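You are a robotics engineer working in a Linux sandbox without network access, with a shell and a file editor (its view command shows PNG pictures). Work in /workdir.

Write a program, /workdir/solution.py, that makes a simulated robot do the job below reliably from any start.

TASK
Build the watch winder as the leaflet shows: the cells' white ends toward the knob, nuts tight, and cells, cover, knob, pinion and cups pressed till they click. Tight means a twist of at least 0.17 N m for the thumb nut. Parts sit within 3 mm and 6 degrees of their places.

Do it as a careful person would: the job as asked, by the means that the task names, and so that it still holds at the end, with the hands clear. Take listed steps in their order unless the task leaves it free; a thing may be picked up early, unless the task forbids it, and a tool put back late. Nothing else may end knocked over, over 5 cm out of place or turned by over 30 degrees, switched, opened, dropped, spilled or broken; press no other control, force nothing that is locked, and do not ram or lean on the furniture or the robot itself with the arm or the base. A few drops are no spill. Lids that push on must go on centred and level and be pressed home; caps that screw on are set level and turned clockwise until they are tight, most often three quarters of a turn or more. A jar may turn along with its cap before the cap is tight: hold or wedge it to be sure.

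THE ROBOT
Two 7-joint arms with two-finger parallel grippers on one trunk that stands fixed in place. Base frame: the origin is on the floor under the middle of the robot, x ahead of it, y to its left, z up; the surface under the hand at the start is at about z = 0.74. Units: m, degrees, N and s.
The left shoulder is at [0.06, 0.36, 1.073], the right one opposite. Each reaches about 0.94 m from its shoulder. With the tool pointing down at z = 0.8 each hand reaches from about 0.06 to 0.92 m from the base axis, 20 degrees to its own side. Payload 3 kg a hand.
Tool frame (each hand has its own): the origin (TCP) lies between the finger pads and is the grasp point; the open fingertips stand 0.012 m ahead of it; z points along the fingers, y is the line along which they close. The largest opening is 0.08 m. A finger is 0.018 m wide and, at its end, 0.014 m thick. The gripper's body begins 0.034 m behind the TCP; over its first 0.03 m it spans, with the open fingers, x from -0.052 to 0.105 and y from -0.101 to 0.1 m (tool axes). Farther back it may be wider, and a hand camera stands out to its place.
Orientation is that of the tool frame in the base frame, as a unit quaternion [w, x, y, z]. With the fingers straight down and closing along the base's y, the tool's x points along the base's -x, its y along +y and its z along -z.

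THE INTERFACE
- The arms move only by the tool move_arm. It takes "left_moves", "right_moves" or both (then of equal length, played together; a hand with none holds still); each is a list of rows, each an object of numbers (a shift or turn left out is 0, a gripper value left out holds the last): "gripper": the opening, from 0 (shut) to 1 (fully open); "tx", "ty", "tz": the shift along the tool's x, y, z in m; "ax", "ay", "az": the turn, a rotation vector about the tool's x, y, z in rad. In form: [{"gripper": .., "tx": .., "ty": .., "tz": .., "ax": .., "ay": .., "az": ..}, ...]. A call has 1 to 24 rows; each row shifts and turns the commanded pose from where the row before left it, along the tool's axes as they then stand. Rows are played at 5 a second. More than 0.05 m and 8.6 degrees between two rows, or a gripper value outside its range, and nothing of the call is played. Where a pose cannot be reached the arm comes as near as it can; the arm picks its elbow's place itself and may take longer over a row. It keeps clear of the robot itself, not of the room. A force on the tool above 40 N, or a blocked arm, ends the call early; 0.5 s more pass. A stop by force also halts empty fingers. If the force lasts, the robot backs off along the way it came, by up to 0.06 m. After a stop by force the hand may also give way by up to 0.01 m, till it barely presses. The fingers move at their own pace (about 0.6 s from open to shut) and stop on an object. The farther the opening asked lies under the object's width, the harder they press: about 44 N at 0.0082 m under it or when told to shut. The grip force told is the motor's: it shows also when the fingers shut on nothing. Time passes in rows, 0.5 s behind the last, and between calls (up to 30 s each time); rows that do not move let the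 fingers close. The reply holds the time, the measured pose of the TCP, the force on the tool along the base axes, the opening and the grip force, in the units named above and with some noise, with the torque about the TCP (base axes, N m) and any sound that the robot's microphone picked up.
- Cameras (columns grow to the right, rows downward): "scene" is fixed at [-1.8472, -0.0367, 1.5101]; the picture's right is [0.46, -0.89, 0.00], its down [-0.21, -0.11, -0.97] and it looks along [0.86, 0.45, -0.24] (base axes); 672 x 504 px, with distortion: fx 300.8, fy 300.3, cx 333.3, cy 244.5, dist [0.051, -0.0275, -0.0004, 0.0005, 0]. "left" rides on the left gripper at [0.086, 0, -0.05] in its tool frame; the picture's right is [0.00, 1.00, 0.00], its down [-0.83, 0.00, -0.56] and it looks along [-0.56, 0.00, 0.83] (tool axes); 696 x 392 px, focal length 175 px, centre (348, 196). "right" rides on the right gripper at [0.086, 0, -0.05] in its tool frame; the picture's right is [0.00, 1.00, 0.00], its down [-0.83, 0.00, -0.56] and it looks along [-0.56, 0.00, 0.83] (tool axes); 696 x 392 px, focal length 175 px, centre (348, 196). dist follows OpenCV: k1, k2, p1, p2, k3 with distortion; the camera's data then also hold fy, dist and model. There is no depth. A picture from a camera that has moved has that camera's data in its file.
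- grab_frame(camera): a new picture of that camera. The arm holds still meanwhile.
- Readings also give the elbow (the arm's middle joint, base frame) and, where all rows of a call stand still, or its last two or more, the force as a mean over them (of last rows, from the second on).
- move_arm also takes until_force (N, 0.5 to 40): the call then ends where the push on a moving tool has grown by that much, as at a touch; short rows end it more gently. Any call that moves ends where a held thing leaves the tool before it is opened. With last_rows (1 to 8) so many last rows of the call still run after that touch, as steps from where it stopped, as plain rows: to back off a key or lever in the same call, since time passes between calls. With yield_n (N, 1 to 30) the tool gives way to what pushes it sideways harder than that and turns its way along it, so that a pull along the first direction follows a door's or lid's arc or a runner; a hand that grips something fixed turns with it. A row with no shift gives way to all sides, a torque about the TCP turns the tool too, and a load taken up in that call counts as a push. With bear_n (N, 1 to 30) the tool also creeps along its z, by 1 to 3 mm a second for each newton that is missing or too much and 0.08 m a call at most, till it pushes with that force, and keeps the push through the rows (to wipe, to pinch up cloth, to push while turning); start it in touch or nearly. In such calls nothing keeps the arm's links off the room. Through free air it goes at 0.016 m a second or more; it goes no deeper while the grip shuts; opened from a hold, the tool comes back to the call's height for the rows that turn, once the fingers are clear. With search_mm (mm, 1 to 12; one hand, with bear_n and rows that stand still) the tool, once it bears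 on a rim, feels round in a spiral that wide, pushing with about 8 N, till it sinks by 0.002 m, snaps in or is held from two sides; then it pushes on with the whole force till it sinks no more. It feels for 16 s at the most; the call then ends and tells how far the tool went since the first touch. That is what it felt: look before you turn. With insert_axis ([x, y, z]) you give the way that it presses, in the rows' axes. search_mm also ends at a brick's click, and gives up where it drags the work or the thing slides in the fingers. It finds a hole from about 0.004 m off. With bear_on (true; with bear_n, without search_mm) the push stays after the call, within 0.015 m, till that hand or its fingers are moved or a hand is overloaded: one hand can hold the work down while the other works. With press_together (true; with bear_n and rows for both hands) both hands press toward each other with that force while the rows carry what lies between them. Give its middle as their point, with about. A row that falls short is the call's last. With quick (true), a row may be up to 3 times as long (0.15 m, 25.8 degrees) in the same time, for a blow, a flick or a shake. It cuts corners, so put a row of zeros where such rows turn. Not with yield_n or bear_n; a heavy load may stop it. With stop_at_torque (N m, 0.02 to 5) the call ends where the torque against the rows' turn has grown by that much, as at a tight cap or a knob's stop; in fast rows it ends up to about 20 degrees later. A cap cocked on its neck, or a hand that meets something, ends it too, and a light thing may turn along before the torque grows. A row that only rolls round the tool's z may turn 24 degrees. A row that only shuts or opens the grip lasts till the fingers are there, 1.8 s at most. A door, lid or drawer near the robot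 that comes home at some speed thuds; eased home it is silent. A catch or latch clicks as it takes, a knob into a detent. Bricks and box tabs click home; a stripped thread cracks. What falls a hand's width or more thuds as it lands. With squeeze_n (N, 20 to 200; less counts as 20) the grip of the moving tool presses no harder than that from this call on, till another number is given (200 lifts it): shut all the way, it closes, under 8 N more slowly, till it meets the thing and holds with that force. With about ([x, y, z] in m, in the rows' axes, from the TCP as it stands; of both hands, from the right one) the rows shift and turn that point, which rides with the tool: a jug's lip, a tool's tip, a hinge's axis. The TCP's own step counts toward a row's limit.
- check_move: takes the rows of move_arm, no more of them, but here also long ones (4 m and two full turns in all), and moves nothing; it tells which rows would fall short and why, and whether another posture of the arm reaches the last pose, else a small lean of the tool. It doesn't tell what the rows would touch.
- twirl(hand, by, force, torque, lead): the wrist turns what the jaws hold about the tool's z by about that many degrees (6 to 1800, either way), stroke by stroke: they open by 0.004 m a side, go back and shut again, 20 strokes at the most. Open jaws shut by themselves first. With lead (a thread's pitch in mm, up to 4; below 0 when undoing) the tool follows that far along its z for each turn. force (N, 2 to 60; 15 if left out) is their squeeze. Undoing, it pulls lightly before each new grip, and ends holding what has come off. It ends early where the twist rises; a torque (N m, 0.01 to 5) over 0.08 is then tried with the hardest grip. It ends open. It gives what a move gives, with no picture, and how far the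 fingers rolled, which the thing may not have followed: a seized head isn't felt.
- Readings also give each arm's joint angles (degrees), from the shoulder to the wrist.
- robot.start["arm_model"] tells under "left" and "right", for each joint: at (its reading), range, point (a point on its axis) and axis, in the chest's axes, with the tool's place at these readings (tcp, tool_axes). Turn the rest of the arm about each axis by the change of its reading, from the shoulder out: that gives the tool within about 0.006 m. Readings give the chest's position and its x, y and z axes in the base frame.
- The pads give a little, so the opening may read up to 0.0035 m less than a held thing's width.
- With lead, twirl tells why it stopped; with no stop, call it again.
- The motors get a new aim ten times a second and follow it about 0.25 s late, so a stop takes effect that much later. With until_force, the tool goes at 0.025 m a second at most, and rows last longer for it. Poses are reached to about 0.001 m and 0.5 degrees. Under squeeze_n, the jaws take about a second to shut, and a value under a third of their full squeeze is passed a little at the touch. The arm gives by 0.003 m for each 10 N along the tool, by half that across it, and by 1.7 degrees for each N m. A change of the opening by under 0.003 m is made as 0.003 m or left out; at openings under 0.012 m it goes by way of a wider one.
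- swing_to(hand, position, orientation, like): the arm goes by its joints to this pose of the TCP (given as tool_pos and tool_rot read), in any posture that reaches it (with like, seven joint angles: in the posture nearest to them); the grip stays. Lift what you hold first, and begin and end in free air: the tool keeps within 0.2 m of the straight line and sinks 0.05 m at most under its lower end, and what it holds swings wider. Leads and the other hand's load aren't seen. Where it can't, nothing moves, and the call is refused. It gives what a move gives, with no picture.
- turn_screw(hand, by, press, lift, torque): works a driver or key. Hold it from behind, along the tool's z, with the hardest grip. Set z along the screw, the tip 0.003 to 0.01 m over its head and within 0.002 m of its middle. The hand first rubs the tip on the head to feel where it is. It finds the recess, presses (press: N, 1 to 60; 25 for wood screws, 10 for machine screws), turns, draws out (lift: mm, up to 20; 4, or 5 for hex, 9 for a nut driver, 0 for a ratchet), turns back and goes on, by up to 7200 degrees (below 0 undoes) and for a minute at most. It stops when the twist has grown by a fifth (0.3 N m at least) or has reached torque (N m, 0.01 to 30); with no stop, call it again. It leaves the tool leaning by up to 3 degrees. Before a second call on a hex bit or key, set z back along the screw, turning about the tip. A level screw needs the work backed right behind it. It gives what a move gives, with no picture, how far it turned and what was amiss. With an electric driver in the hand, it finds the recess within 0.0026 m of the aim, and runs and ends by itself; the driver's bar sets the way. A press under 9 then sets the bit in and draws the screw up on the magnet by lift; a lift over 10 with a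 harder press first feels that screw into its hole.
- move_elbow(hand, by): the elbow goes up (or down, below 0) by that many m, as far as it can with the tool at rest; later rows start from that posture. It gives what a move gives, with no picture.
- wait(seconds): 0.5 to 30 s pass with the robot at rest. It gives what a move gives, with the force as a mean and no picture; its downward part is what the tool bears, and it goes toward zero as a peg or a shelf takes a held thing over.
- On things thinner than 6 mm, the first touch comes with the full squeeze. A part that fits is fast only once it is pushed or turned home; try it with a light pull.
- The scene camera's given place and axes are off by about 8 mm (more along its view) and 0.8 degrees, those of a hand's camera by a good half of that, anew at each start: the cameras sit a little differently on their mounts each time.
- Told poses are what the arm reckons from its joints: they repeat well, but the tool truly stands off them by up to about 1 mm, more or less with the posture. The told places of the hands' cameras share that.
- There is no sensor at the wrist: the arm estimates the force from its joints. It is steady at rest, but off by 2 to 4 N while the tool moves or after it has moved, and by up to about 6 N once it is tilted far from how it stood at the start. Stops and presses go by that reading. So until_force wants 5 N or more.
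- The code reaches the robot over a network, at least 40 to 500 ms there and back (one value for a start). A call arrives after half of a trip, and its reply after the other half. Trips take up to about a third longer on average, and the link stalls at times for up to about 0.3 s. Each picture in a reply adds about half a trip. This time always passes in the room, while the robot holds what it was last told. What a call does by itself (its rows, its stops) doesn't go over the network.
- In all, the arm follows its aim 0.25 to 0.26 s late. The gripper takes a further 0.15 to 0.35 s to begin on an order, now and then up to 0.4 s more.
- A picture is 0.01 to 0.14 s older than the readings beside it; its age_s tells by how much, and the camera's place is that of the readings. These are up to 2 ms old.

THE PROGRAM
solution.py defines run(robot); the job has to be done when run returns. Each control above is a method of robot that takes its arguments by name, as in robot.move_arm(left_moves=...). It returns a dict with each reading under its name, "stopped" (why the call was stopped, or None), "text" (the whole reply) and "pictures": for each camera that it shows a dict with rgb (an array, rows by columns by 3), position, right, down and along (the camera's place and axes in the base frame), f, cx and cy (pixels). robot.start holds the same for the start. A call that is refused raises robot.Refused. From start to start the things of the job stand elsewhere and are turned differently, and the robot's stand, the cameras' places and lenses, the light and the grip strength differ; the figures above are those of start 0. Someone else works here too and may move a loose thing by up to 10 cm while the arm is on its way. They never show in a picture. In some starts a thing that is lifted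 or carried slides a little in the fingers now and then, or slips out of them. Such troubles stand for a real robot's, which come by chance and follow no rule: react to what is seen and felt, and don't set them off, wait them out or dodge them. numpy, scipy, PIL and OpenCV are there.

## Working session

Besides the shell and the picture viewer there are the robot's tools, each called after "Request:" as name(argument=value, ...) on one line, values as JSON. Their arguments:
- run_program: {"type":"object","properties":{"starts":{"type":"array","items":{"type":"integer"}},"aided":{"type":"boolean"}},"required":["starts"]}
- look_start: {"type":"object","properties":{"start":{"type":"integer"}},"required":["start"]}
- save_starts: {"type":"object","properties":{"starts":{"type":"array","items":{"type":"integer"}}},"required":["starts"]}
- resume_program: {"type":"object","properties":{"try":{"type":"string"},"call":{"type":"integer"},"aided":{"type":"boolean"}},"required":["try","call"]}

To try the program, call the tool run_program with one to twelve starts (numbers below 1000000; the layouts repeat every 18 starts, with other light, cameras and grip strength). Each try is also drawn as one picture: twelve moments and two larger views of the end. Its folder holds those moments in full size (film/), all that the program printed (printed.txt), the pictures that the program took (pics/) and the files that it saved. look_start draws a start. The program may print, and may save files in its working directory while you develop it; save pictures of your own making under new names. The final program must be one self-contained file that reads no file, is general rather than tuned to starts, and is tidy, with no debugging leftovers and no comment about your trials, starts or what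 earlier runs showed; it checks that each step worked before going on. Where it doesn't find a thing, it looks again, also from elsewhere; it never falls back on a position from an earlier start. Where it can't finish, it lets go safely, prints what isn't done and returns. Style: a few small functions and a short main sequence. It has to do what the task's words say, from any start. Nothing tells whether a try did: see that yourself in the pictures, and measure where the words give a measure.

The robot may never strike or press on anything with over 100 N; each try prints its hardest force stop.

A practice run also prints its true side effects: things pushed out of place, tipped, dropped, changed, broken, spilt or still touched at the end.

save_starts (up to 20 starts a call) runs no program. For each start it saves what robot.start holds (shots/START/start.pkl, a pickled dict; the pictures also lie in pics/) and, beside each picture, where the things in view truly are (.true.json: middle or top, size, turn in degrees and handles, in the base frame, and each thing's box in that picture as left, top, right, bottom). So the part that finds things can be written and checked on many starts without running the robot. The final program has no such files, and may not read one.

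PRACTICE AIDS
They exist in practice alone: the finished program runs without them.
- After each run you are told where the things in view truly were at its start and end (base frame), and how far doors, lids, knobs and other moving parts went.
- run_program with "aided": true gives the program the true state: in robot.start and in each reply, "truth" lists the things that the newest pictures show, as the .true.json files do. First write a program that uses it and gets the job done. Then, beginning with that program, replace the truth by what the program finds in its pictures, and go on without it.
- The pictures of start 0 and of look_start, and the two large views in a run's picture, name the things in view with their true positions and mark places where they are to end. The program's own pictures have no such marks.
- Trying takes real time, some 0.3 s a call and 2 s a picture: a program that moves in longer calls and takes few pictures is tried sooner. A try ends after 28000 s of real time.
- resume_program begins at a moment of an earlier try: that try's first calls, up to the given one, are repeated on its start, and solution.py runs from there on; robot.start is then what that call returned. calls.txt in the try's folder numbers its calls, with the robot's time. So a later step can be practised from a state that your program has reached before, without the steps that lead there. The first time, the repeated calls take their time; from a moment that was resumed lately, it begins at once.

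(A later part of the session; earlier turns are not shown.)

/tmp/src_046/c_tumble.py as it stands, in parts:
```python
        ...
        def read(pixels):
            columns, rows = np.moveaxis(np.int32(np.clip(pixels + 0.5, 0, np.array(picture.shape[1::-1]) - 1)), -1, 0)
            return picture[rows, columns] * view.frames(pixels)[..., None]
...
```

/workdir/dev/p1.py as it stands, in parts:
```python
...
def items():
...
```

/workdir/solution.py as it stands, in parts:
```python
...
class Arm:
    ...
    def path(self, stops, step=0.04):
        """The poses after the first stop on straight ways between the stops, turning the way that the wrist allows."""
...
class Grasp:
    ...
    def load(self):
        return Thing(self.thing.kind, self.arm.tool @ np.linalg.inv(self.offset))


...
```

View /tmp/wy.png

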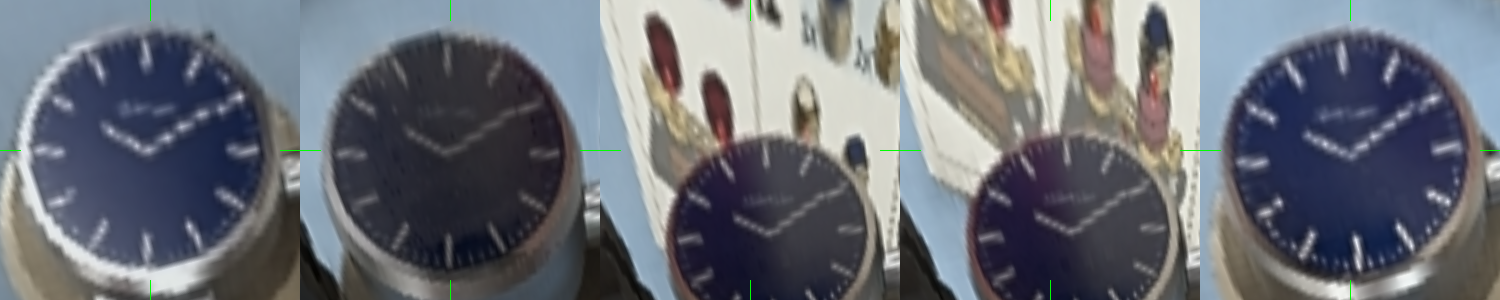

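Request:
run_program(starts=[1024,1025,1026,1027,1028,1029,1030,1031,1032,1033,1034,1035], aided=false)

```text
start 1024: the program ran to its end; ended at 1514 s after 888 calls; force stops 0; side effects: none; picture: runs/048_start1024/film.png
truly, at the start (base frame, m): winder base middle [0.51, -0.115, 0.775], turned 92.0 degrees; motor middle [0.608, 0.137, 0.759], turned -22.0 degrees; small gear middle [0.329, 0.206, 0.747], turned -76.0 degrees; large gear middle [0.631, 0.353, 0.756], turned -141.0 degrees; spacer middle [0.493, 0.48, 0.754], turned 82.0 degrees; small gear middle [0.331, 0.106, 0.747], turned 28.0 degrees; large gear middle [0.625, 0.239, 0.756], turned 171.0 degrees; spacer middle [0.335, 0.278, 0.754], turned 110.0 degrees; brass bridge middle [0.374, -0.053, 0.757], turned -74.0 degrees; gold watch middle [0.586, -0.299, 0.758], turned 24.0 degrees; silver watch middle [0.636, -0.096, 0.758], turned -66.0 degrees; cell middle [0.474, 0.386, 0.747], turned -32.0 degrees; cell middle [0.462, 0.166, 0.747], turned 34.0 degrees; cell cover middle [0.506, 0.286, 0.75], turned -97.0 degrees; red pinion middle [0.406, 0.387, 0.747], turned 59.0 degrees; thumb nut middle [0.334, -0.234, 0.747], turned -1.0 degrees
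truly, at the end (base frame, m): winder base middle [0.507, -0.13, 0.775], turned 81.0 degrees; motor middle [0.487, -0.127, 0.767], turned -99.0 degrees; small gear middle [0.484, -0.144, 0.783], turned -101.0 degrees; large gear middle [0.496, -0.075, 0.792], turned 165.0 degrees; small gear middle [0.49, -0.109, 0.783], turned 15.0 degrees; large gear middle [0.479, -0.178, 0.792], turned 128.0 degrees; spacer middle [0.472, -0.224, 0.776], turned 56.0 degrees; brass bridge middle [0.487, -0.127, 0.794], turned -99.0 degrees; gold watch middle [0.478, -0.178, 0.83], turned 82.0 degrees; silver watch middle [0.496, -0.075, 0.83], turned 81.0 degrees; cell cover middle [0.544, -0.136, 0.773], turned -99.0 degrees; red pinion middle [0.487, -0.127, 0.782], turned 6.0 degrees; thumb nut middle [0.472, -0.224, 0.803], turned -13.0 degrees; watch cup middle [0.496, -0.075, 0.813], turned 134.0 degrees; thumb nut middle [0.503, -0.03, 0.803], turned 152.0 degrees; watch cup middle [0.479, -0.178, 0.813], turned 69.0 degrees
The watch winder is built.

start 1025: the program ran to its end; ended at 1610 s after 972 calls; force stops 0; side effects: none; picture: runs/048_start1025/film.png
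truly, at the start (base frame, m): winder base middle [0.787, -0.193, 0.775], turned -80.0 degrees; motor middle [0.924, 0.169, 0.759], turned -122.0 degrees; small gear middle [0.622, -0.095, 0.747], turned -120.0 degrees; large gear middle [0.835, 0.107, 0.756], turned 41.0 degrees; spacer middle [0.669, 0.201, 0.754], turned -39.0 degrees; small gear middle [0.701, 0.107, 0.747], turned 66.0 degrees; large gear middle [0.577, 0.261, 0.756], turned -73.0 degrees; spacer middle [0.619, 0.184, 0.754], turned 25.0 degrees; brass bridge middle [0.53, -0.113, 0.757], turned -90.0 degrees; gold watch middle [0.553, -0.524, 0.758], turned -42.0 degrees; silver watch middle [0.785, -0.545, 0.758], turned -177.0 degrees; cell middle [0.528, 0.206, 0.747], turned 7.0 degrees; cell middle [0.708, -0.003, 0.747], turned -11.0 degrees; cell cover middle [0.744, 0.303, 0.75], turned 46.0 degrees; red pinion middle [0.493, 0.281, 0.747], turned -10.0 degrees; thumb nut middle [0.583, -0.31, 0.747], turned 170.0 degrees
truly, at the end (base frame, m): winder base middle [0.786, -0.194, 0.775], turned -80.0 degrees; motor middle [0.806, -0.19, 0.767], turned -80.0 degrees; large gear middle [0.815, -0.242, 0.792], turned 92.0 degrees; spacer middle [0.788, -0.094, 0.776], turned -32.0 degrees; large gear middle [0.796, -0.139, 0.792], turned -62.0 degrees; brass bridge middle [0.806, -0.19, 0.794], turned -80.0 degrees; gold watch middle [0.796, -0.139, 0.83], turned -80.0 degrees; silver watch middle [0.815, -0.242, 0.83], turned -80.0 degrees; cell cover middle [0.748, -0.2, 0.773], turned 100.0 degrees; thumb nut middle [0.823, -0.287, 0.803], turned -149.0 degrees; watch cup middle [0.815, -0.242, 0.813], turned -7.0 degrees; thumb nut middle [0.788, -0.094, 0.803], turned -143.0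 degrees; watch cup middle [0.796, -0.139, 0.813], turned 77.0 degrees; speed knob middle [0.763, -0.285, 0.77], turned -131.0 degrees; cooling coil middle [0.58, 0.78, 0.782], turned -90.0 degrees
The watch winder is built.

start 1026: the program ran to its end; ended at 1757 s after 1046 calls; force stops 0; side effects: none; picture: runs/048_start1026/film.png
truly, at the start (base frame, m): winder base middle [0.734, -0.091, 0.775], turned -3.0 degrees; motor middle [0.567, 0.404, 0.759], turned -148.0 degrees; small gear middle [0.799, 0.18, 0.747], turned 75.0 degrees; large gear middle [0.615, 0.145, 0.756], turned 5.0 degrees; spacer middle [0.665, 0.271, 0.754], turned 48.0 degrees; small gear middle [0.484, 0.216, 0.747], turned 93.0 degrees; large gear middle [0.861, 0.377, 0.756], turned -44.0 degrees; spacer middle [0.596, 0.209, 0.754], turned -27.0 degrees; brass bridge middle [0.523, -0.037, 0.757], turned -89.0 degrees; gold watch middle [0.724, -0.332, 0.758], turned -140.0 degrees; silver watch middle [0.789, -0.219, 0.758], turned -177.0 degrees; cell middle [0.784, 0.375, 0.747], turned -129.0 degrees; cell middle [0.735, 0.135, 0.747], turned -7.0 degrees; cell cover middle [0.494, 0.376, 0.75], turned 111.0 degrees; red pinion middle [0.725, 0.202, 0.747], turned -119.0 degrees; thumb nut middle [0.831, -0.282, 0.747], turned -54.0 degrees
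truly, at the end (base frame, m): winder base middle [0.685, -0.111, 0.775], turned -4.0 degrees; motor middle [0.686, -0.091, 0.767], turned 176.0 degrees; large gear middle [0.738, -0.094, 0.792], turned -77.0 degrees; spacer middle [0.588, -0.085, 0.776], turned 101.0 degrees; small gear middle [0.704, -0.092, 0.782], turned 151.0 degrees; large gear middle [0.634, -0.088, 0.792], turned 33.0 degrees; spacer middle [0.784, -0.097, 0.776], turned -110.0 degrees; brass bridge middle [0.686, -0.09, 0.794], turned 176.0 degrees; gold watch middle [0.634, -0.088, 0.83], turned -3.0 degrees; silver watch middle [0.737, -0.095, 0.83], turned -3.0 degrees; cell cover middle [0.682, -0.149, 0.773], turned -3.0 degrees; red pinion middle [0.686, -0.091, 0.782], turned -63.0 degrees; thumb nut middle [0.588, -0.085, 0.803], turned -121.0 degrees; watch cup middle [0.738, -0.094, 0.813], turned 116.0 degrees; thumb nut middle [0.784, -0.097, 0.803], turned -97.0 degrees; watch cup middle [0.634, -0.088, 0.813], turned 31.0 degrees
Attempt 1: the cell slipped out of the fingers.
Attempt 1: the motor slipped out of the fingers.
The watch winder is built.

start 1027: the program ran to its end; ended at 1273 s after 896 calls; force stops 1, the hardest at 40 N; side effects: none; picture: runs/048_start1027/film.png
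truly, at the start (base frame, m): winder base middle [0.656, -0.024, 0.775], turned -98.0 degrees; motor middle [0.596, 0.284, 0.759], turned -85.0 degrees; small gear middle [0.616, 0.157, 0.747], turned 136.0 degrees; large gear middle [0.81, 0.112, 0.756], turned 15.0 degrees; spacer middle [0.477, 0.098, 0.754], turned 154.0 degrees; small gear middle [0.576, 0.416, 0.747], turned 31.0 degrees; large gear middle [0.512, 0.41, 0.756], turned 129.0 degrees; spacer middle [0.755, 0.121, 0.754], turned -95.0 degrees; brass bridge middle [0.535, -0.03, 0.757], turned -90.0 degrees; gold watch middle [0.807, -0.05, 0.758], turned 118.0 degrees; silver watch middle [0.792, -0.252, 0.758], turned -68.0 degrees; cell middle [0.679, 0.382, 0.747], turned 10.0 degrees; cell middle [0.54, 0.327, 0.747], turned -11.0 degrees; cell cover middle [0.706, 0.22, 0.75], turned -73.0 degrees; red pinion middle [0.649, 0.278, 0.747], turned 163.0 degrees; thumb nut middle [0.831, -0.122, 0.747], turned -52.0 degrees
truly, at the end (base frame, m): winder base middle [0.657, -0.026, 0.775], turned -97.0 degrees; motor middle [0.677, -0.029, 0.767], turned -97.0 degrees; small gear middle [0.674, -0.047, 0.783], turned 100.0 degrees; large gear middle [0.684, 0.022, 0.792], turned 10.0 degrees; spacer middle [0.664, -0.126, 0.776], turned 150.0 degrees; small gear middle [0.679, -0.011, 0.783], turned -23.0 degrees; large gear middle [0.67, -0.081, 0.792], turned 83.0 degrees; brass bridge middle [0.677, -0.029, 0.794], turned -97.0 degrees; gold watch middle [0.684, 0.022, 0.83], turned -96.0 degrees; silver watch middle [0.669, -0.081, 0.83], turned -98.0 degrees; cell cover middle [0.619, -0.021, 0.773], turned -97.0 degrees; red pinion middle [0.677, -0.029, 0.782], turned 128.0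 degrees; thumb nut middle [0.69, 0.068, 0.803], turned 13.0 degrees; watch cup middle [0.684, 0.022, 0.813], turned -137.0 degrees; thumb nut middle [0.664, -0.126, 0.803], turned -128.0 degrees; watch cup middle [0.67, -0.081, 0.813], turned -161.0 degrees
The watch winder is built.

start 1028: the program ran to its end; ended at 1432 s after 842 calls; force stops 0; side effects: none; picture: runs/048_start1028/film.png
truly, at the start (base frame, m): winder base middle [0.612, -0.042, 0.775], turned -84.0 degrees; motor middle [0.438, 0.026, 0.759], turned -161.0 degrees; small gear middle [0.673, 0.229, 0.747], turned 69.0 degrees; large gear middle [0.758, 0.018, 0.756], turned -153.0 degrees; spacer middle [0.496, 0.406, 0.754], turned 119.0 degrees; small gear middle [0.664, 0.472, 0.747], turned 89.0 degrees; large gear middle [0.448, 0.282, 0.756], turned 53.0 degrees; spacer middle [0.629, 0.338, 0.754], turned -25.0 degrees; brass bridge middle [0.5, -0.075, 0.757], turned -88.0 degrees; gold watch middle [0.664, -0.227, 0.758], turned -22.0 degrees; silver watch middle [0.497, -0.269, 0.758], turned -152.0 degrees; cell middle [0.662, 0.291, 0.747], turned 34.0 degrees; cell middle [0.436, 0.067, 0.747], turned 0.0 degrees; cell cover middle [0.745, 0.234, 0.75], turned 84.0 degrees; red pinion middle [0.584, 0.139, 0.747], turned -163.0 degrees; thumb nut middle [0.593, -0.301, 0.747], turned 145.0 degrees
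truly, at the end (base frame, m): winder base middle [0.609, -0.041, 0.775], turned -84.0 degrees; motor middle [0.629, -0.039, 0.767], turned -84.0 degrees; small gear middle [0.627, -0.021, 0.783], turned 45.0 degrees; large gear middle [0.624, 0.013, 0.792], turned -159.0 degrees; spacer middle [0.619, 0.059, 0.776], turned 81.0 degrees; small gear middle [0.631, -0.057, 0.783], turned 32.0 degrees; large gear middle [0.635, -0.09, 0.792], turned 24.0 degrees; spacer middle [0.64, -0.136, 0.776], turned -65.0 degrees; brass bridge middle [0.63, -0.039, 0.794], turned -84.0 degrees; gold watch middle [0.623, 0.012, 0.83], turned -84.0 degrees; silver watch middle [0.635, -0.091, 0.83], turned -85.0 degrees; cell cover middle [0.571, -0.045, 0.773], turned 96.0 degrees; red pinion middle [0.629, -0.039, 0.782], turned -165.0 degrees; thumb nut middle [0.639, -0.136, 0.803], turned -177.0 degrees; watch cup middle [0.635, -0.09, 0.813], turned 175.0 degrees; thumb nut middle [0.619, 0.059, 0.803], turned 108.0 degrees
The watch winder is built.

start 1029: the program ran to its end; ended at 1446 s after 939 calls; force stops 0; side effects: none; picture: runs/048_start1029/film.png
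truly, at the start (base frame, m): winder base middle [0.578, -0.263, 0.775], turned -12.0 degrees; motor middle [0.318, -0.014, 0.759], turned 167.0 degrees; small gear middle [0.552, -0.088, 0.747], turned 140.0 degrees; large gear middle [0.516, 0.031, 0.756], turned -19.0 degrees; spacer middle [0.452, 0.047, 0.754], turned 54.0 degrees; small gear middle [0.465, 0.233, 0.747], turned 145.0 degrees; large gear middle [0.391, 0.173, 0.756], turned 19.0 degrees; spacer middle [0.582, 0.187, 0.754], turned -32.0 degrees; brass bridge middle [0.373, -0.181, 0.757], turned -86.0 degrees; gold watch middle [0.521, -0.576, 0.758], turned 38.0 degrees; silver watch middle [0.762, -0.46, 0.758], turned 16.0 degrees; cell middle [0.735, 0.112, 0.747], turned 111.0 degrees; cell middle [0.468, -0.143, 0.747], turned 171.0 degrees; cell cover middle [0.382, 0.331, 0.75], turned 138.0 degrees; red pinion middle [0.59, 0.12, 0.747], turned -83.0 degrees; thumb nut middle [0.523, -0.37, 0.747], turned 168.0 degrees
truly, at the end (base frame, m): winder base middle [0.575, -0.263, 0.775], turned -13.0 degrees; motor middle [0.579, -0.244, 0.767], turned -12.0 degrees; large gear middle [0.63, -0.255, 0.792], turned -122.0 degrees; spacer middle [0.675, -0.265, 0.776], turned -51.0 degrees; large gear middle [0.528, -0.232, 0.792], turned -99.0 degrees; spacer middle [0.483, -0.222, 0.776], turned -135.0 degrees; brass bridge middle [0.579, -0.244, 0.794], turned 167.0 degrees; gold watch middle [0.528, -0.232, 0.83], turned -12.0 degrees; silver watch middle [0.63, -0.255, 0.83], turned -12.0 degrees; cell cover middle [0.567, -0.3, 0.773], turned -13.0 degrees; thumb nut middle [0.483, -0.222, 0.803], turned 99.0 degrees; watch cup middle [0.63, -0.255, 0.813], turned 152.0 degrees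; thumb nut middle [0.675, -0.265, 0.803], turned 73.0 degrees; watch cup middle [0.528, -0.232, 0.813], turned 115.0 degrees; speed knob middle [0.651, -0.319, 0.77], turned -120.0 degrees; cooling bucket middle [0.415, 0.845, 0.773], turned -90.0 degrees
Attempt 1: the bridge slipped out of the fingers.
The watch winder is built.

start 1030: the program ran to its end; ended at 1952 s after 1224 calls; force stops 0; side effects: none; picture: runs/048_start1030/film.png
truly, at the start (base frame, m): winder base middle [0.724, -0.105, 0.775], turned -163.0 degrees; motor middle [0.7, 0.18, 0.759], turned 71.0 degrees; small gear middle [0.693, 0.017, 0.747], turned -67.0 degrees; large gear middle [0.591, 0.374, 0.756], turned -88.0 degrees; spacer middle [0.783, 0.133, 0.754], turned 71.0 degrees; small gear middle [0.724, 0.347, 0.747], turned -160.0 degrees; large gear middle [0.498, 0.249, 0.756], turned 73.0 degrees; spacer middle [0.837, 0.042, 0.754], turned -107.0 degrees; brass bridge middle [0.54, -0.099, 0.757], turned -97.0 degrees; gold watch middle [0.512, -0.421, 0.758], turned 178.0 degrees; silver watch middle [0.785, -0.345, 0.758], turned 159.0 degrees; cell middle [0.656, 0.229, 0.747], turned -157.0 degrees; cell middle [0.485, 0.144, 0.747], turned -116.0 degrees; cell cover middle [0.592, 0.228, 0.75], turned -85.0 degrees; red pinion middle [0.615, 0.124, 0.747], turned 62.0 degrees; thumb nut middle [0.872, -0.296, 0.747], turned -128.0 degrees
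truly, at the end (base frame, m): winder base middle [0.713, -0.146, 0.775], turned 177.0 degrees; motor middle [0.711, -0.166, 0.767], turned -3.0 degrees; small gear middle [0.694, -0.165, 0.783], turned -149.0 degrees; large gear middle [0.763, -0.169, 0.792], turned 141.0 degrees; spacer middle [0.613, -0.161, 0.776], turned 132.0 degrees; large gear middle [0.66, -0.163, 0.792], turned -39.0 degrees; spacer middle [0.809, -0.17, 0.776], turned -126.0 degrees; brass bridge middle [0.711, -0.166, 0.794], turned 177.0 degrees; gold watch middle [0.763, -0.169, 0.83], turned 177.0 degrees; silver watch middle [0.66, -0.164, 0.83], turned 177.0 degrees; cell cover middle [0.714, -0.108, 0.773], turned 177.0 degrees; thumb nut middle [0.809, -0.171, 0.803], turned -166.0 degrees; watch cup middle [0.66, -0.163, 0.813], turned -126.0 degrees; thumb nut middle [0.614, -0.161, 0.803], turned 79.0 degrees; watch cup middle [0.763, -0.169, 0.813], turned -10.0 degrees; speed knob middle [0.628, -0.104, 0.77], turned -51.0 degrees
Attempt 1: the cell slipped out of the fingers.
Attempt 1: the pinion slipped out of the fingers.
Attempt 1: the small gear slipped out of the fingers.
The watch winder is built.

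start 1031: the program ran to its end; ended at 1347 s after 837 calls; force stops 0; side effects: none; picture: runs/048_start1031/film.png
truly, at the start (base frame, m): winder base middle [0.647, -0.077, 0.775], turned -88.0 degrees; motor middle [0.638, 0.248, 0.759], turned 71.0 degrees; small gear middle [0.776, 0.329, 0.747], turned -106.0 degrees; large gear middle [0.852, 0.325, 0.756], turned 81.0 degrees; spacer middle [0.712, 0.19, 0.754], turned -54.0 degrees; small gear middle [0.693, 0.336, 0.747], turned -126.0 degrees; large gear middle [0.562, 0.42, 0.756], turned -94.0 degrees; spacer middle [0.482, 0.122, 0.754], turned 20.0 degrees; brass bridge middle [0.492, -0.032, 0.757], turned -90.0 degrees; gold watch middle [0.755, -0.514, 0.758], turned -32.0 degrees; silver watch middle [0.785, -0.408, 0.758], turned -35.0 degrees; cell middle [0.769, 0.075, 0.747], turned -45.0 degrees; cell middle [0.807, -0.149, 0.747], turned 48.0 degrees; cell cover middle [0.532, 0.295, 0.75], turned -112.0 degrees; red pinion middle [0.775, -0.067, 0.747], turned 105.0 degrees; thumb nut middle [0.635, -0.307, 0.747], turned -63.0 degrees
truly, at the end (base frame, m): winder base middle [0.646, -0.077, 0.775], turned -87.0 degrees; motor middle [0.667, -0.076, 0.767], turned 93.0 degrees; small gear middle [0.666, -0.058, 0.783], turned -151.0 degrees; large gear middle [0.664, -0.024, 0.792], turned 38.0 degrees; spacer middle [0.661, 0.022, 0.776], turned -81.0 degrees; small gear middle [0.667, -0.094, 0.783], turned -162.0 degrees; large gear middle [0.669, -0.128, 0.792], turned -136.0 degrees; spacer middle [0.671, -0.174, 0.776], turned 21.0 degrees; brass bridge middle [0.667, -0.076, 0.794], turned -87.0 degrees; gold watch middle [0.664, -0.025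, 0.83], turned -87.0 degrees; silver watch middle [0.668, -0.128, 0.83], turned -87.0 degrees; cell cover middle [0.608, -0.079, 0.773], turned -87.0 degrees; red pinion middle [0.667, -0.076, 0.782], turned 137.0 degrees; thumb nut middle [0.671, -0.174, 0.803], turned -35.0 degrees; watch cup middle [0.664, -0.024, 0.813], turned -133.0 degrees; thumb nut middle [0.662, 0.022, 0.803], turned -40.0 degrees
The watch winder is built.

start 1032: the program ran to its end; ended at 1372 s after 891 calls; force stops 0; side effects: none; picture: runs/048_start1032/film.png
truly, at the start (base frame, m): winder base middle [0.677, -0.019, 0.775], turned -89.0 degrees; motor middle [0.49, -0.18, 0.759], turned 2.0 degrees; small gear middle [0.822, 0.022, 0.747], turned 164.0 degrees; large gear middle [0.783, -0.041, 0.756], turned -2.0 degrees; spacer middle [0.812, 0.277, 0.754], turned 6.0 degrees; small gear middle [0.498, 0.274, 0.747], turned -96.0 degrees; large gear middle [0.665, 0.284, 0.756], turned 58.0 degrees; spacer middle [0.585, 0.162, 0.754], turned -145.0 degrees; brass bridge middle [0.531, -0.016, 0.757], turned -87.0 degrees; gold watch middle [0.722, -0.247, 0.758], turned 170.0 degrees; silver watch middle [0.83, -0.291, 0.758], turned 132.0 degrees; cell middle [0.651, 0.445, 0.747], turned 35.0 degrees; cell middle [0.529, 0.402, 0.747], turned 51.0 degrees; cell cover middle [0.772, 0.183, 0.75], turned -112.0 degrees; red pinion middle [0.797, 0.089, 0.747], turned -67.0 degrees; thumb nut middle [0.588, -0.385, 0.747], turned -112.0 degrees
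truly, at the end (base frame, m): winder base middle [0.675, -0.02, 0.775], turned -90.0 degrees; motor middle [0.695, -0.02, 0.767], turned 91.0 degrees; small gear middle [0.695, -0.002, 0.783], turned -165.0 degrees; large gear middle [0.695, 0.032, 0.792], turned -63.0 degrees; spacer middle [0.694, 0.078, 0.776], turned -42.0 degrees; small gear middle [0.695, -0.038, 0.783], turned -125.0 degrees; large gear middle [0.695, -0.072, 0.792], turned 18.0 degrees; spacer middle [0.696, -0.118, 0.776], turned -144.0 degrees; brass bridge middle [0.695, -0.02, 0.794], turned -90.0 degrees; gold watch middle [0.695, 0.031, 0.83], turned -89.0 degrees; silver watch middle [0.695, -0.073, 0.83], turned -89.0 degrees; cell cover middle [0.637, -0.021, 0.773], turned -90.0 degrees; red pinion middle [0.695, -0.02, 0.782], turned -101.0 degrees; thumb nut middle [0.696, -0.118, 0.803], turned -85.0 degrees; watch cup middle [0.695, -0.072, 0.813], turned -104.0 degrees; thumb nut middle [0.695, 0.078, 0.803], turned -44.0 degrees
The watch winder is built.

start 1033: the program ran to its end; ended at 1555 s after 984 calls; force stops 0; side effects: none; picture: runs/048_start1033/film.png
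truly, at the start (base frame, m): winder base middle [0.784, 0.02, 0.775], turned -17.0 degrees; motor middle [0.726, 0.281, 0.759], turned -29.0 degrees; small gear middle [0.546, 0.116, 0.747], turned -156.0 degrees; large gear middle [0.552, 0.262, 0.756], turned 46.0 degrees; spacer middle [0.68, 0.276, 0.754], turned 95.0 degrees; small gear middle [0.624, 0.253, 0.747], turned 15.0 degrees; large gear middle [0.703, 0.155, 0.756], turned 44.0 degrees; spacer middle [0.728, 0.22, 0.754], turned -11.0 degrees; brass bridge middle [0.614, -0.073, 0.757], turned -89.0 degrees; gold watch middle [0.711, -0.188, 0.758], turned 140.0 degrees; silver watch middle [0.693, -0.324, 0.758], turned -39.0 degrees; cell middle [0.895, 0.394, 0.747], turned 177.0 degrees; cell middle [0.542, 0.049, 0.747], turned 171.0 degrees; cell cover middle [0.598, 0.397, 0.75], turned -81.0 degrees; red pinion middle [0.527, 0.201, 0.747], turned -79.0 degrees; thumb nut middle [0.565, -0.511, 0.747], turned -157.0 degrees
truly, at the end (base frame, m): winder base middle [0.724, -0.023, 0.775], turned -69.0 degrees; motor middle [0.742, -0.015, 0.767], turned -68.0 degrees; small gear middle [0.735, 0.001, 0.783], turned -135.0 degrees; large gear middle [0.723, 0.033, 0.792], turned 39.0 degrees; spacer middle [0.707, 0.076, 0.776], turned 88.0 degrees; small gear middle [0.749, -0.032, 0.783], turned -1.0 degrees; large gear middle [0.761, -0.064, 0.792], turned 75.0 degrees; spacer middle [0.778, -0.107, 0.776], turned 9.0 degrees; brass bridge middle [0.742, -0.015, 0.794], turned -69.0 degrees; gold watch middle [0.724, 0.033, 0.83], turned -69.0 degrees; silver watch middle [0.761, -0.064, 0.83], turned -68.0 degrees; cell cover middle [0.688, -0.037, 0.773], turned -69.0 degrees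; red pinion middle [0.742, -0.015, 0.782], turned -86.0 degrees; thumb nut middle [0.778, -0.107, 0.803], turned -96.0 degrees; watch cup middle [0.723, 0.033, 0.813], turned 17.0 degrees; thumb nut middle [0.706, 0.076, 0.803], turned 169.0 degrees
Attempt 1: the small gear does not get to its seat.
The watch winder is built.

start 1034: the program ran to its end; ended at 1491 s after 957 calls; force stops 0; side effects: none; picture: runs/048_start1034/film.png
truly, at the start (base frame, m): winder base middle [0.567, -0.13, 0.775], turned -94.0 degrees; motor middle [0.395, 0.296, 0.759], turned -134.0 degrees; small gear middle [0.73, 0.408, 0.747], turned 84.0 degrees; large gear middle [0.576, 0.092, 0.756], turned 43.0 degrees; spacer middle [0.527, 0.158, 0.754], turned 14.0 degrees; small gear middle [0.595, 0.277, 0.747], turned -152.0 degrees; large gear middle [0.52, 0.264, 0.756], turned 98.0 degrees; spacer middle [0.518, 0.195, 0.754], turned 131.0 degrees; brass bridge middle [0.444, -0.099, 0.757], turned -95.0 degrees; gold watch middle [0.704, -0.082, 0.758], turned -138.0 degrees; silver watch middle [0.538, -0.323, 0.758], turned -53.0 degrees; cell middle [0.673, 0.103, 0.747], turned 39.0 degrees; cell middle [0.692, 0.04, 0.747], turned 13.0 degrees; cell cover middle [0.455, 0.295, 0.75], turned -90.0 degrees; red pinion middle [0.626, 0.15, 0.747], turned -20.0 degrees; thumb nut middle [0.386, 0.023, 0.747], turned -164.0 degrees
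truly, at the end (base frame, m): winder base middle [0.567, -0.13, 0.775], turned -95.0 degrees; motor middle [0.588, -0.132, 0.767], turned -95.0 degrees; small gear middle [0.589, -0.114, 0.783], turned 21.0 degrees; large gear middle [0.583, -0.184, 0.792], turned 40.0 degrees; spacer middle [0.579, -0.23, 0.776], turned 11.0 degrees; small gear middle [0.586, -0.15, 0.783], turned 173.0 degrees; large gear middle [0.592, -0.08, 0.792], turned 62.0 degrees; brass bridge middle [0.588, -0.132, 0.794], turned -95.0 degrees; gold watch middle [0.591, -0.08, 0.83], turned -95.0 degrees; silver watch middle [0.582, -0.185, 0.83], turned -95.0 degrees; cell cover middle [0.53, -0.127, 0.773], turned -95.0 degrees; red pinion middle [0.588, -0.132, 0.782], turned -52.0 degrees; thumb nut middle [0.579, -0.23, 0.803], turned 174.0 degrees; watch cup middle [0.592, -0.08, 0.813], turned 169.0 degrees; thumb nut middle [0.596, -0.034, 0.803], turned 50.0 degrees; watch cup middle [0.583, -0.184, 0.813], turned -50.0 degrees
Attempt 1: the cover slipped out of the fingers.
Attempt 1: the large gear slipped out of the fingers.
The watch winder is built.

start 1035: the program ran to its end; ended at 1796 s after 1027 calls; force stops 0; side effects: none; picture: runs/048_start1035/film.png
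truly, at the start (base frame, m): winder base middle [0.625, -0.181, 0.775], turned -102.0 degrees; motor middle [0.525, 0.181, 0.759], turned -46.0 degrees; small gear middle [0.341, 0.07, 0.747], turned -110.0 degrees; large gear middle [0.593, 0.149, 0.756], turned -114.0 degrees; spacer middle [0.564, 0.024, 0.754], turned -140.0 degrees; small gear middle [0.598, -0.028, 0.747], turned -153.0 degrees; large gear middle [0.665, 0.058, 0.756], turned -41.0 degrees; spacer middle [0.583, 0.277, 0.754], turned -2.0 degrees; brass bridge middle [0.362, -0.108, 0.757], turned -91.0 degrees; gold watch middle [0.457, -0.49, 0.758], turned 11.0 degrees; silver watch middle [0.556, -0.461, 0.758], turned -127.0 degrees; cell middle [0.729, 0.209, 0.747], turned -44.0 degrees; cell middle [0.449, 0.093, 0.747], turned 98.0 degrees; cell cover middle [0.391, 0.256, 0.75], turned -132.0 degrees; red pinion middle [0.501, -0.079, 0.747], turned -16.0 degrees; thumb nut middle [0.346, -0.525, 0.747], turned 179.0 degrees
truly, at the end (base frame, m): winder base middle [0.614, -0.182, 0.775], turned -91.0 degrees; motor middle [0.634, -0.182, 0.767], turned -91.0 degrees; small gear middle [0.633, -0.2, 0.783], turned -124.0 degrees; large gear middle [0.635, -0.13, 0.792], turned -116.0 degrees; spacer middle [0.631, -0.28, 0.776], turned -127.0 degrees; large gear middle [0.632, -0.234, 0.792], turned 17.0 degrees; spacer middle [0.636, -0.084, 0.776], turned -34.0 degrees; brass bridge middle [0.634, -0.183, 0.794], turned -91.0 degrees; gold watch middle [0.634, -0.13, 0.83], turned -92.0 degrees; silver watch middle [0.632, -0.235, 0.83], turned -92.0 degrees; cell cover middle [0.576, -0.181, 0.773], turned -91.0 degrees; red pinion middle [0.634, -0.182, 0.782], turned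 -2.0 degrees; thumb nut middle [0.636, -0.084, 0.803], turned -131.0 degrees; watch cup middle [0.635, -0.13, 0.813], turned -128.0 degrees; thumb nut middle [0.631, -0.28, 0.803], turned 169.0 degrees; watch cup middle [0.632, -0.234, 0.813], turned -22.0 degrees
Attempt 1: the fingers did not close on the cell.
Attempt 1: the cell slipped out of the fingers.
The watch winder is built.
```

```bash
cd /workdir; cat > /tmp/chk.py <<'E'
import json,glob,os,numpy as np,cv2
B={1012:(.714,-.145,178),1013:(.644,-.077,-87),1014:(.676,-.018,-89),1015:(.734,-.025,-65),1016:(.567,-.13,-95),1017:(.615,-.181,-92),1018:(.525,-.131,-90),1019:(.632,-.061,-83),1020:(.664,-.073,95),1021:(.719,.017,-70),1022:(.709,.005,-88),1023:(.607,.058,-4),
1024:(.507,-.13,81),1025:(.786,-.194,-80),1026:(.685,-.111,-4),1027:(.657,-.026,-97),1028:(.609,-.041,-84),1029:(.575,-.263,-13),1030:(.713,-.146,177),1031:(.646,-.077,-87),1032:(.675,-.02,-90),1033:(.724,-.023,-69),1034:(.567,-.13,-95),1035:(.614,-.182,-91)}
k=1.5
X,Y=np.meshgrid(np.arange(-125,125,1/k),np.arange(60,-65,-1/k))
def rect(im,d,b,z):
    c,s=np.cos(np.radians(b[2])),np.sin(np.radians(b[2]))
    P=np.dstack([b[0]+(c*X-s*Y)/1e3,b[1]+(s*X+c*Y)/1e3,0*X+.74+z/1e3])-d['position']
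    L=P@np.stack([d['right'],d['down'],d['along']],1); z=np.maximum(L[...,2],1e-4)
    return cv2.remap(im,np.float32(L[...,0]/z*d['f']+d['cx']),np.float32(L[...,1]/z*d['f']+d['cy']),cv2.INTER_CUBIC),np.linalg.norm(P,axis=2).mean()
tiles=[]
for s,b in B.items():
    fs=sorted(glob.glob(f'runs/04[78]_start{s}/pics/*t.png'),key=lambda f:int(os.path.basename(f).split('_')[0]))
    best=[(-9,None),(-9,None)]
    for f in fs:
        if not os.path.exists(f[:-4]+'.json'): continue
        d=json.load(open(f[:-4]+'.json')); im=cv2.imread(f)
        r,dist=rect(im,d,b,36); q=r.astype(float)+5
        g=(q[...,1]>1.25*q[...,2])&(q[...,1]>1.1*q[...,0])&(abs(Y+38)<9)
        sc=min(g[(X>2)&(X<56)].sum(),g[(X<-2)&(X>-56)].sum(),800)/800-dist
        if sc>best[0][0]: best[0]=(sc,r)
        r,dist=rect(im,d,b,44); q=r.astype(float)+5
        red=(q[...,2]>1.6*q[...,1])[np.hypot(X,Y-20)<7].mean()
        gold=(q[...,1]>1.4*q[...,0])&(q[...,2]>q[...,1])
        gl=min(gold[np.hypot(X-52*t,Y-20)<22].mean() for t in (1,-1))
        wh=min((q.min(2)>95)[np.hypot(X-18*t,Y-20)<7].mean() for t in (1,-1))
        kn=(q.min(2)>95)[np.hypot(X-86,Y+38)<9].mean()
        sc=min(red,.6)*2+min(gl,.6)*2+min(wh,.5)+min(kn,.3)-dist*3
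        if sc>best[1][0]: best[1]=(sc,r)
    t=np.hstack([best[0][1],best[1][1]]); cv2.putText(t,str(s),(3,14),0,.5,(0,255,255),1); tiles.append(t)
for n in (0,1):
    T=tiles[12*n:12*n+12]
    cv2.imwrite(f'/tmp/chk{n}.png',np.vstack([np.hstack(T[i:i+2]) for i in range(0,12,2)]))
E
python /tmp/chk.py; for s in $(seq 1024 1035); do grep -c twirl runs/048_start$s/calls.txt; done | tr '\n' ' '; echo; cat runs/04[78]_start*/printed.txt | sed 's/Attempt [0-9]*: //' | sort | uniq -c; grep -c slipped runs/04[78]_start*/printed.txt | grep -vc ':0'; md5sum solution.py runs/048_start1035/solution.py
```

```text
4 4 4 4 4 4 4 4 4 4 4 4 
     24 The watch winder is built.
      1 the bridge slipped out of the fingers.
      3 the cell slipped out of the fingers.
      1 the cover slipped out of the fingers.
      1 the fingers did not close on the cell.
      4 the large gear slipped out of the fingers.
      1 the motor slipped out of the fingers.
      1 the pinion slipped out of the fingers.
      1 the small gear does not get to its seat.
      1 the small gear slipped out of the fingers.
      6 the spacer slipped out of the fingers.
      1 the thumb nut slipped out of the fingers.
8
afd574f84050fc4d49fcefb8a7db4c66  solution.py
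afd574f84050fc4d49fcefb8a7db4c66  runs/048_start1035/solution.py
```

View /tmp/chk0.png

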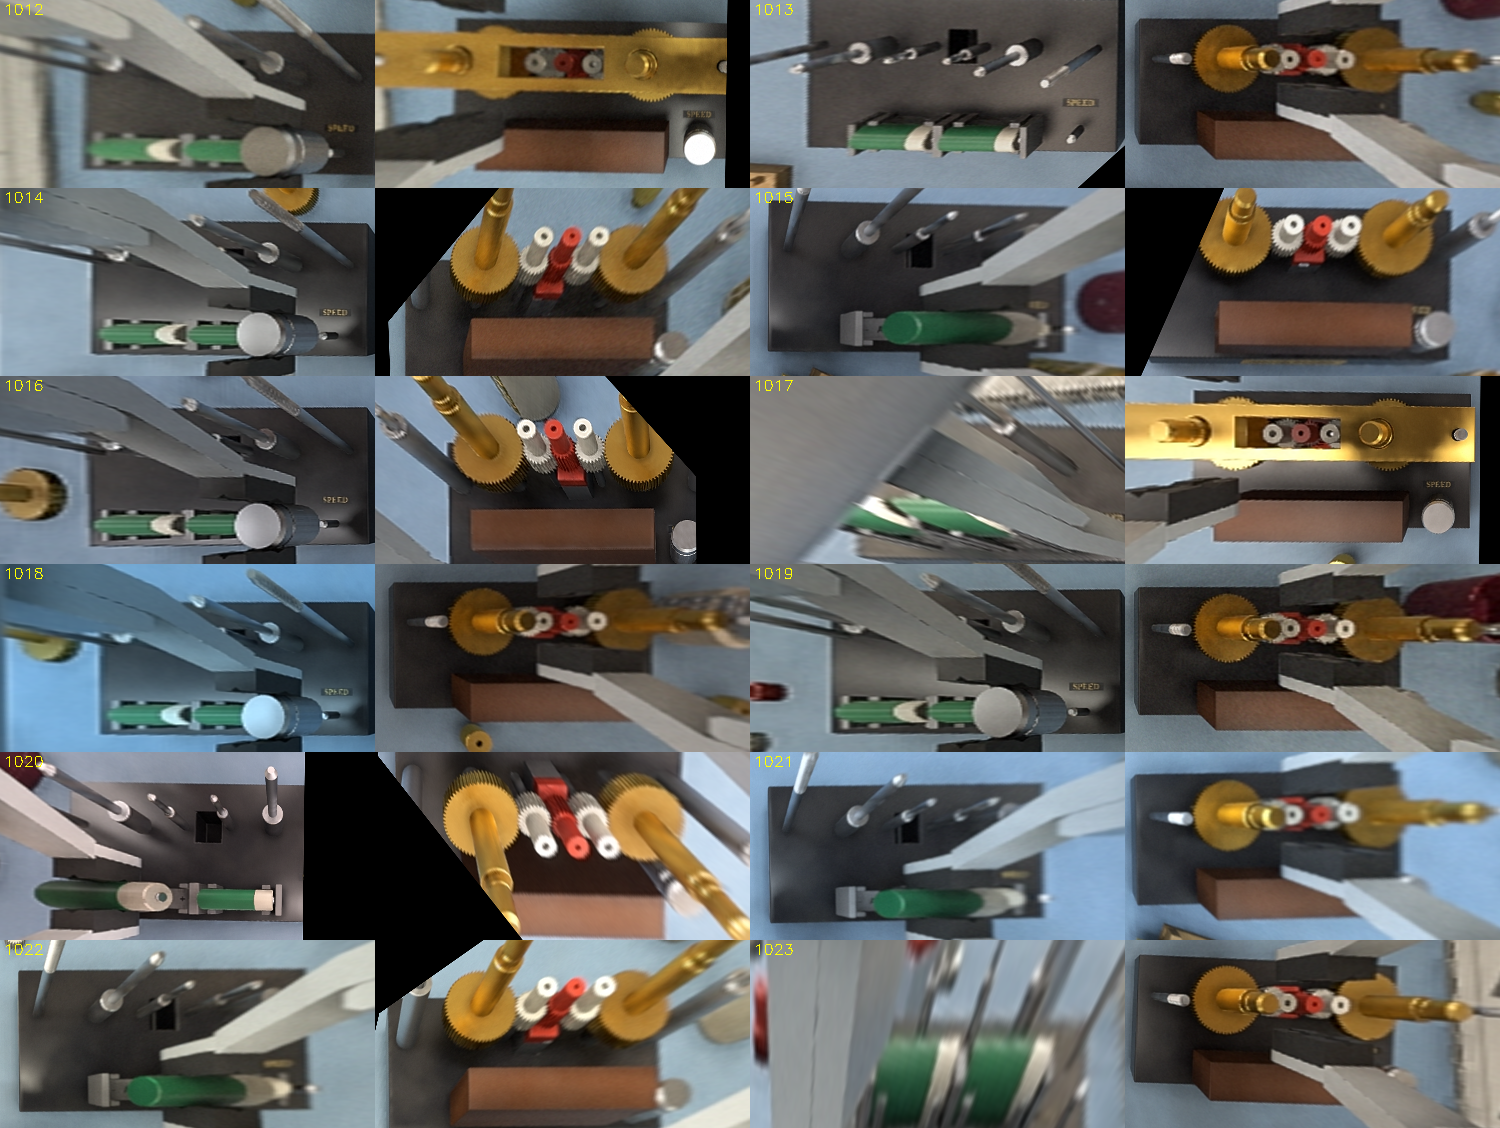

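View /tmp/chk1.png

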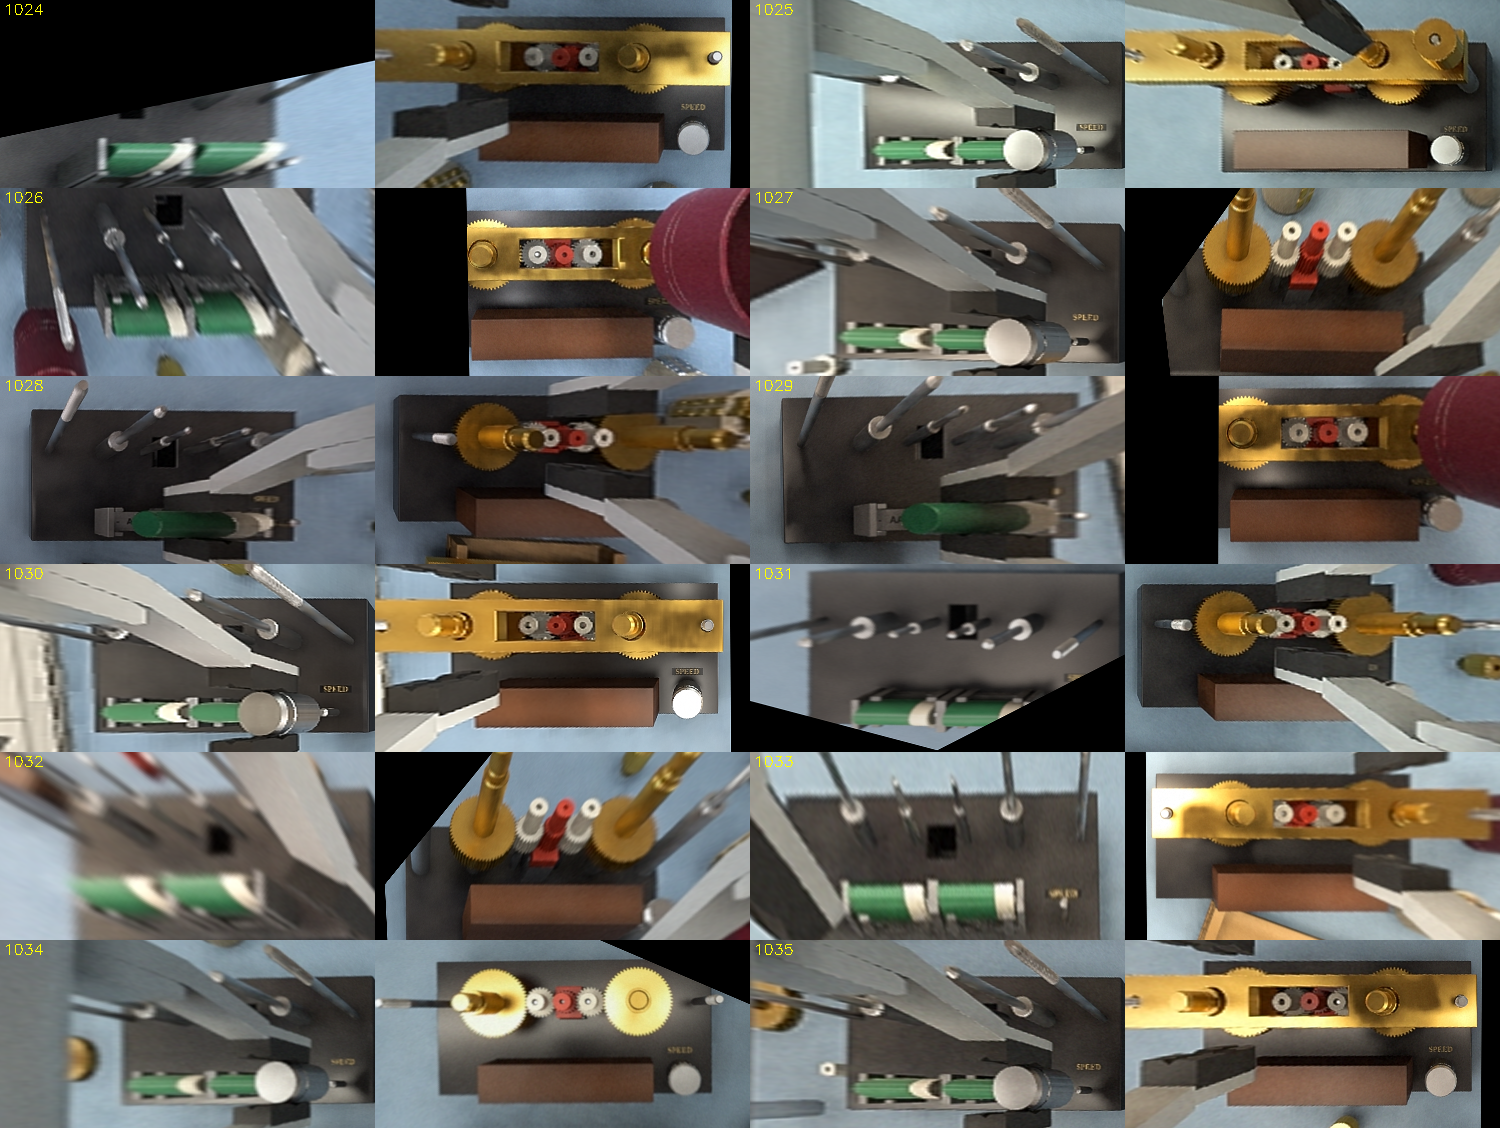

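```bash
cd /workdir; python - <<'E'
src=open('/tmp/chk.py').read().split('tiles=[]')[0]
exec(src)
tiles=[]
def pics(s): return sorted(glob.glob(f'runs/04[78]_start{s}/pics/*t.png'),key=lambda f:int(os.path.basename(f).split('_')[0]))
for s in (1015,1021,1022,1028,1029):
    best=(-9,None)
    for f in pics(s):
        d=json.load(open(f[:-4]+'.json')); r,dist=rect(cv2.imread(f),d,B[s],36); q=r.astype(float)+5
        g=(q[...,1]>1.25*q[...,2])&(q[...,1]>1.1*q[...,0]); band=abs(Y+38)<4
        sc=min(g[band&(abs(X-24)<10)].mean(),g[band&(abs(X+36)<10)].mean(),1-g[band&(abs(X+6)<4)].mean())-dist
        if sc>best[0]: best=(sc,r)
    t=best[1]; cv2.putText(t,str(s),(3,14),0,.5,(0,255,255),1); tiles.append(t)
for s in (1013,1018,1019,1021,1023,1027,1028,1031,1032,1033,1020):
    best=(-9,None)
    for f in pics(s)[-45:]:
        d=json.load(open(f[:-4]+'.json')); r,dist=rect(cv2.imread(f),d,B[s],38); q=r.astype(float)
        rr=np.hypot(X-86,Y+38)
        sc=(q.min(2)[rr<9].mean()-q.min(2)[(rr>15)&(rr<20)].mean())/100-dist*2
        if sc>best[0]: best=(sc,r)
    t=best[1]; cv2.putText(t,str(s),(3,14),0,.5,(0,255,255),1); tiles.append(t)
cv2.imwrite('/tmp/chk2.png',np.vstack([np.hstack(tiles[i:i+4]) for i in range(0,16,4)]))
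E
```

```text
(no output)
```

View /tmp/chk2.png

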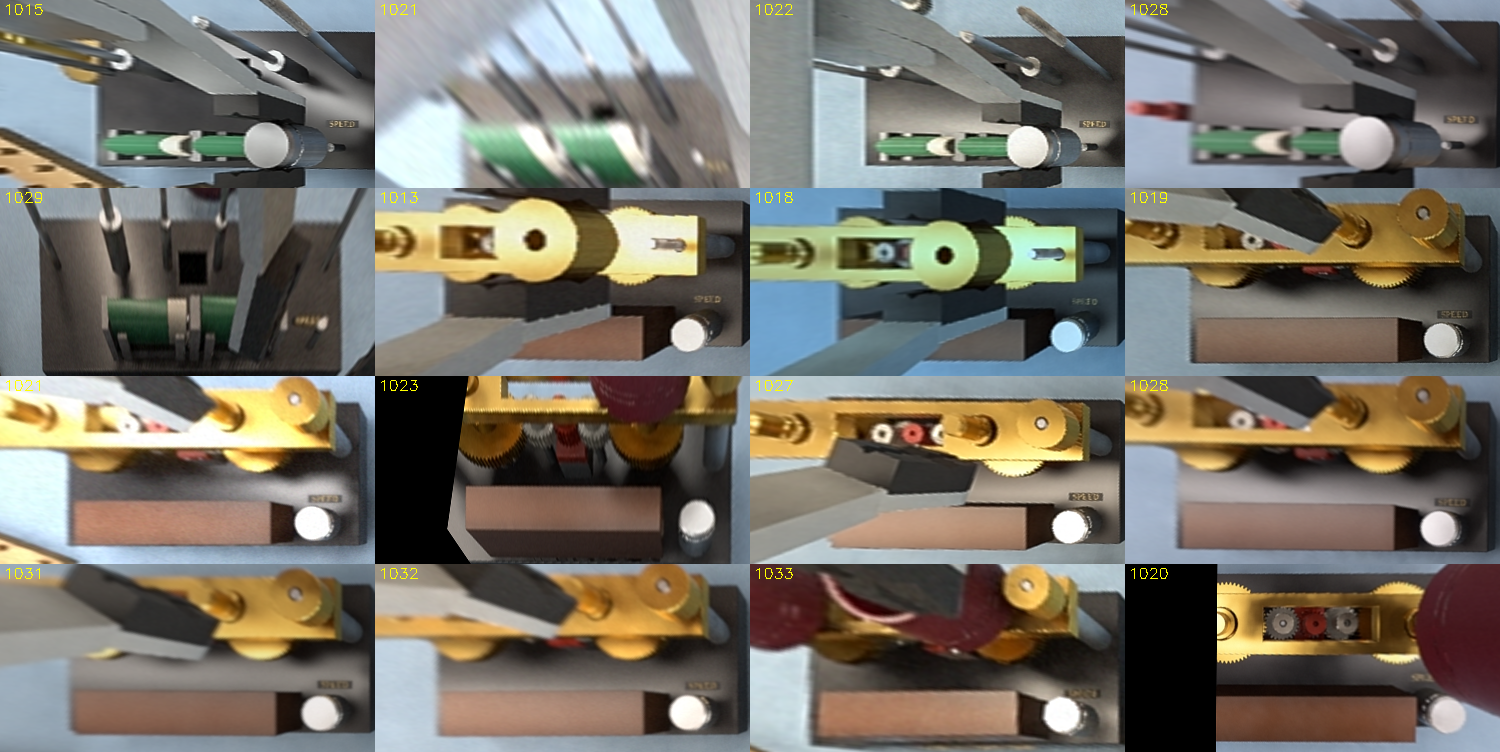

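```bash
cd /workdir; cmp solution.py runs/048_start1035/solution.py && cmp solution.py runs/047_start1012/solution.py && echo identical; grep -n "#" solution.py | grep -v -- "-----"; grep -n "print(" solution.py; grep -nE "open\(|imread|imwrite|truth|sleep" solution.py
```

```text
identical
187:    halo: float = -0.15 * MM  # how far beyond its faces it counts as hiding others
272:# Colours beside the table's, as logarithms: red over green, green over blue, lightness.
349:    click: float = 0  # where a fingertip presses it till it clicks
917:BEYOND_DOUBT = 70  # evidence that chance does not give in three close views
1208:LEANS = (-35, 52)  # as far as the hand can lean either way with the fingertips at the table
1220:    sag: float = 9 * MM  # how far the thing may have slid down in the fingers
1774:            print(f"Attempt {attempt + 1}: {trouble}.")
1784:        print("The watch winder is built.")
1786:        print(f"Stopped: {trouble}. Not fitted: {', '.join(seat.kind.name for seat in SEATS[len(bench.done):])}.")
1790:        print("The arms are not parked.")
```

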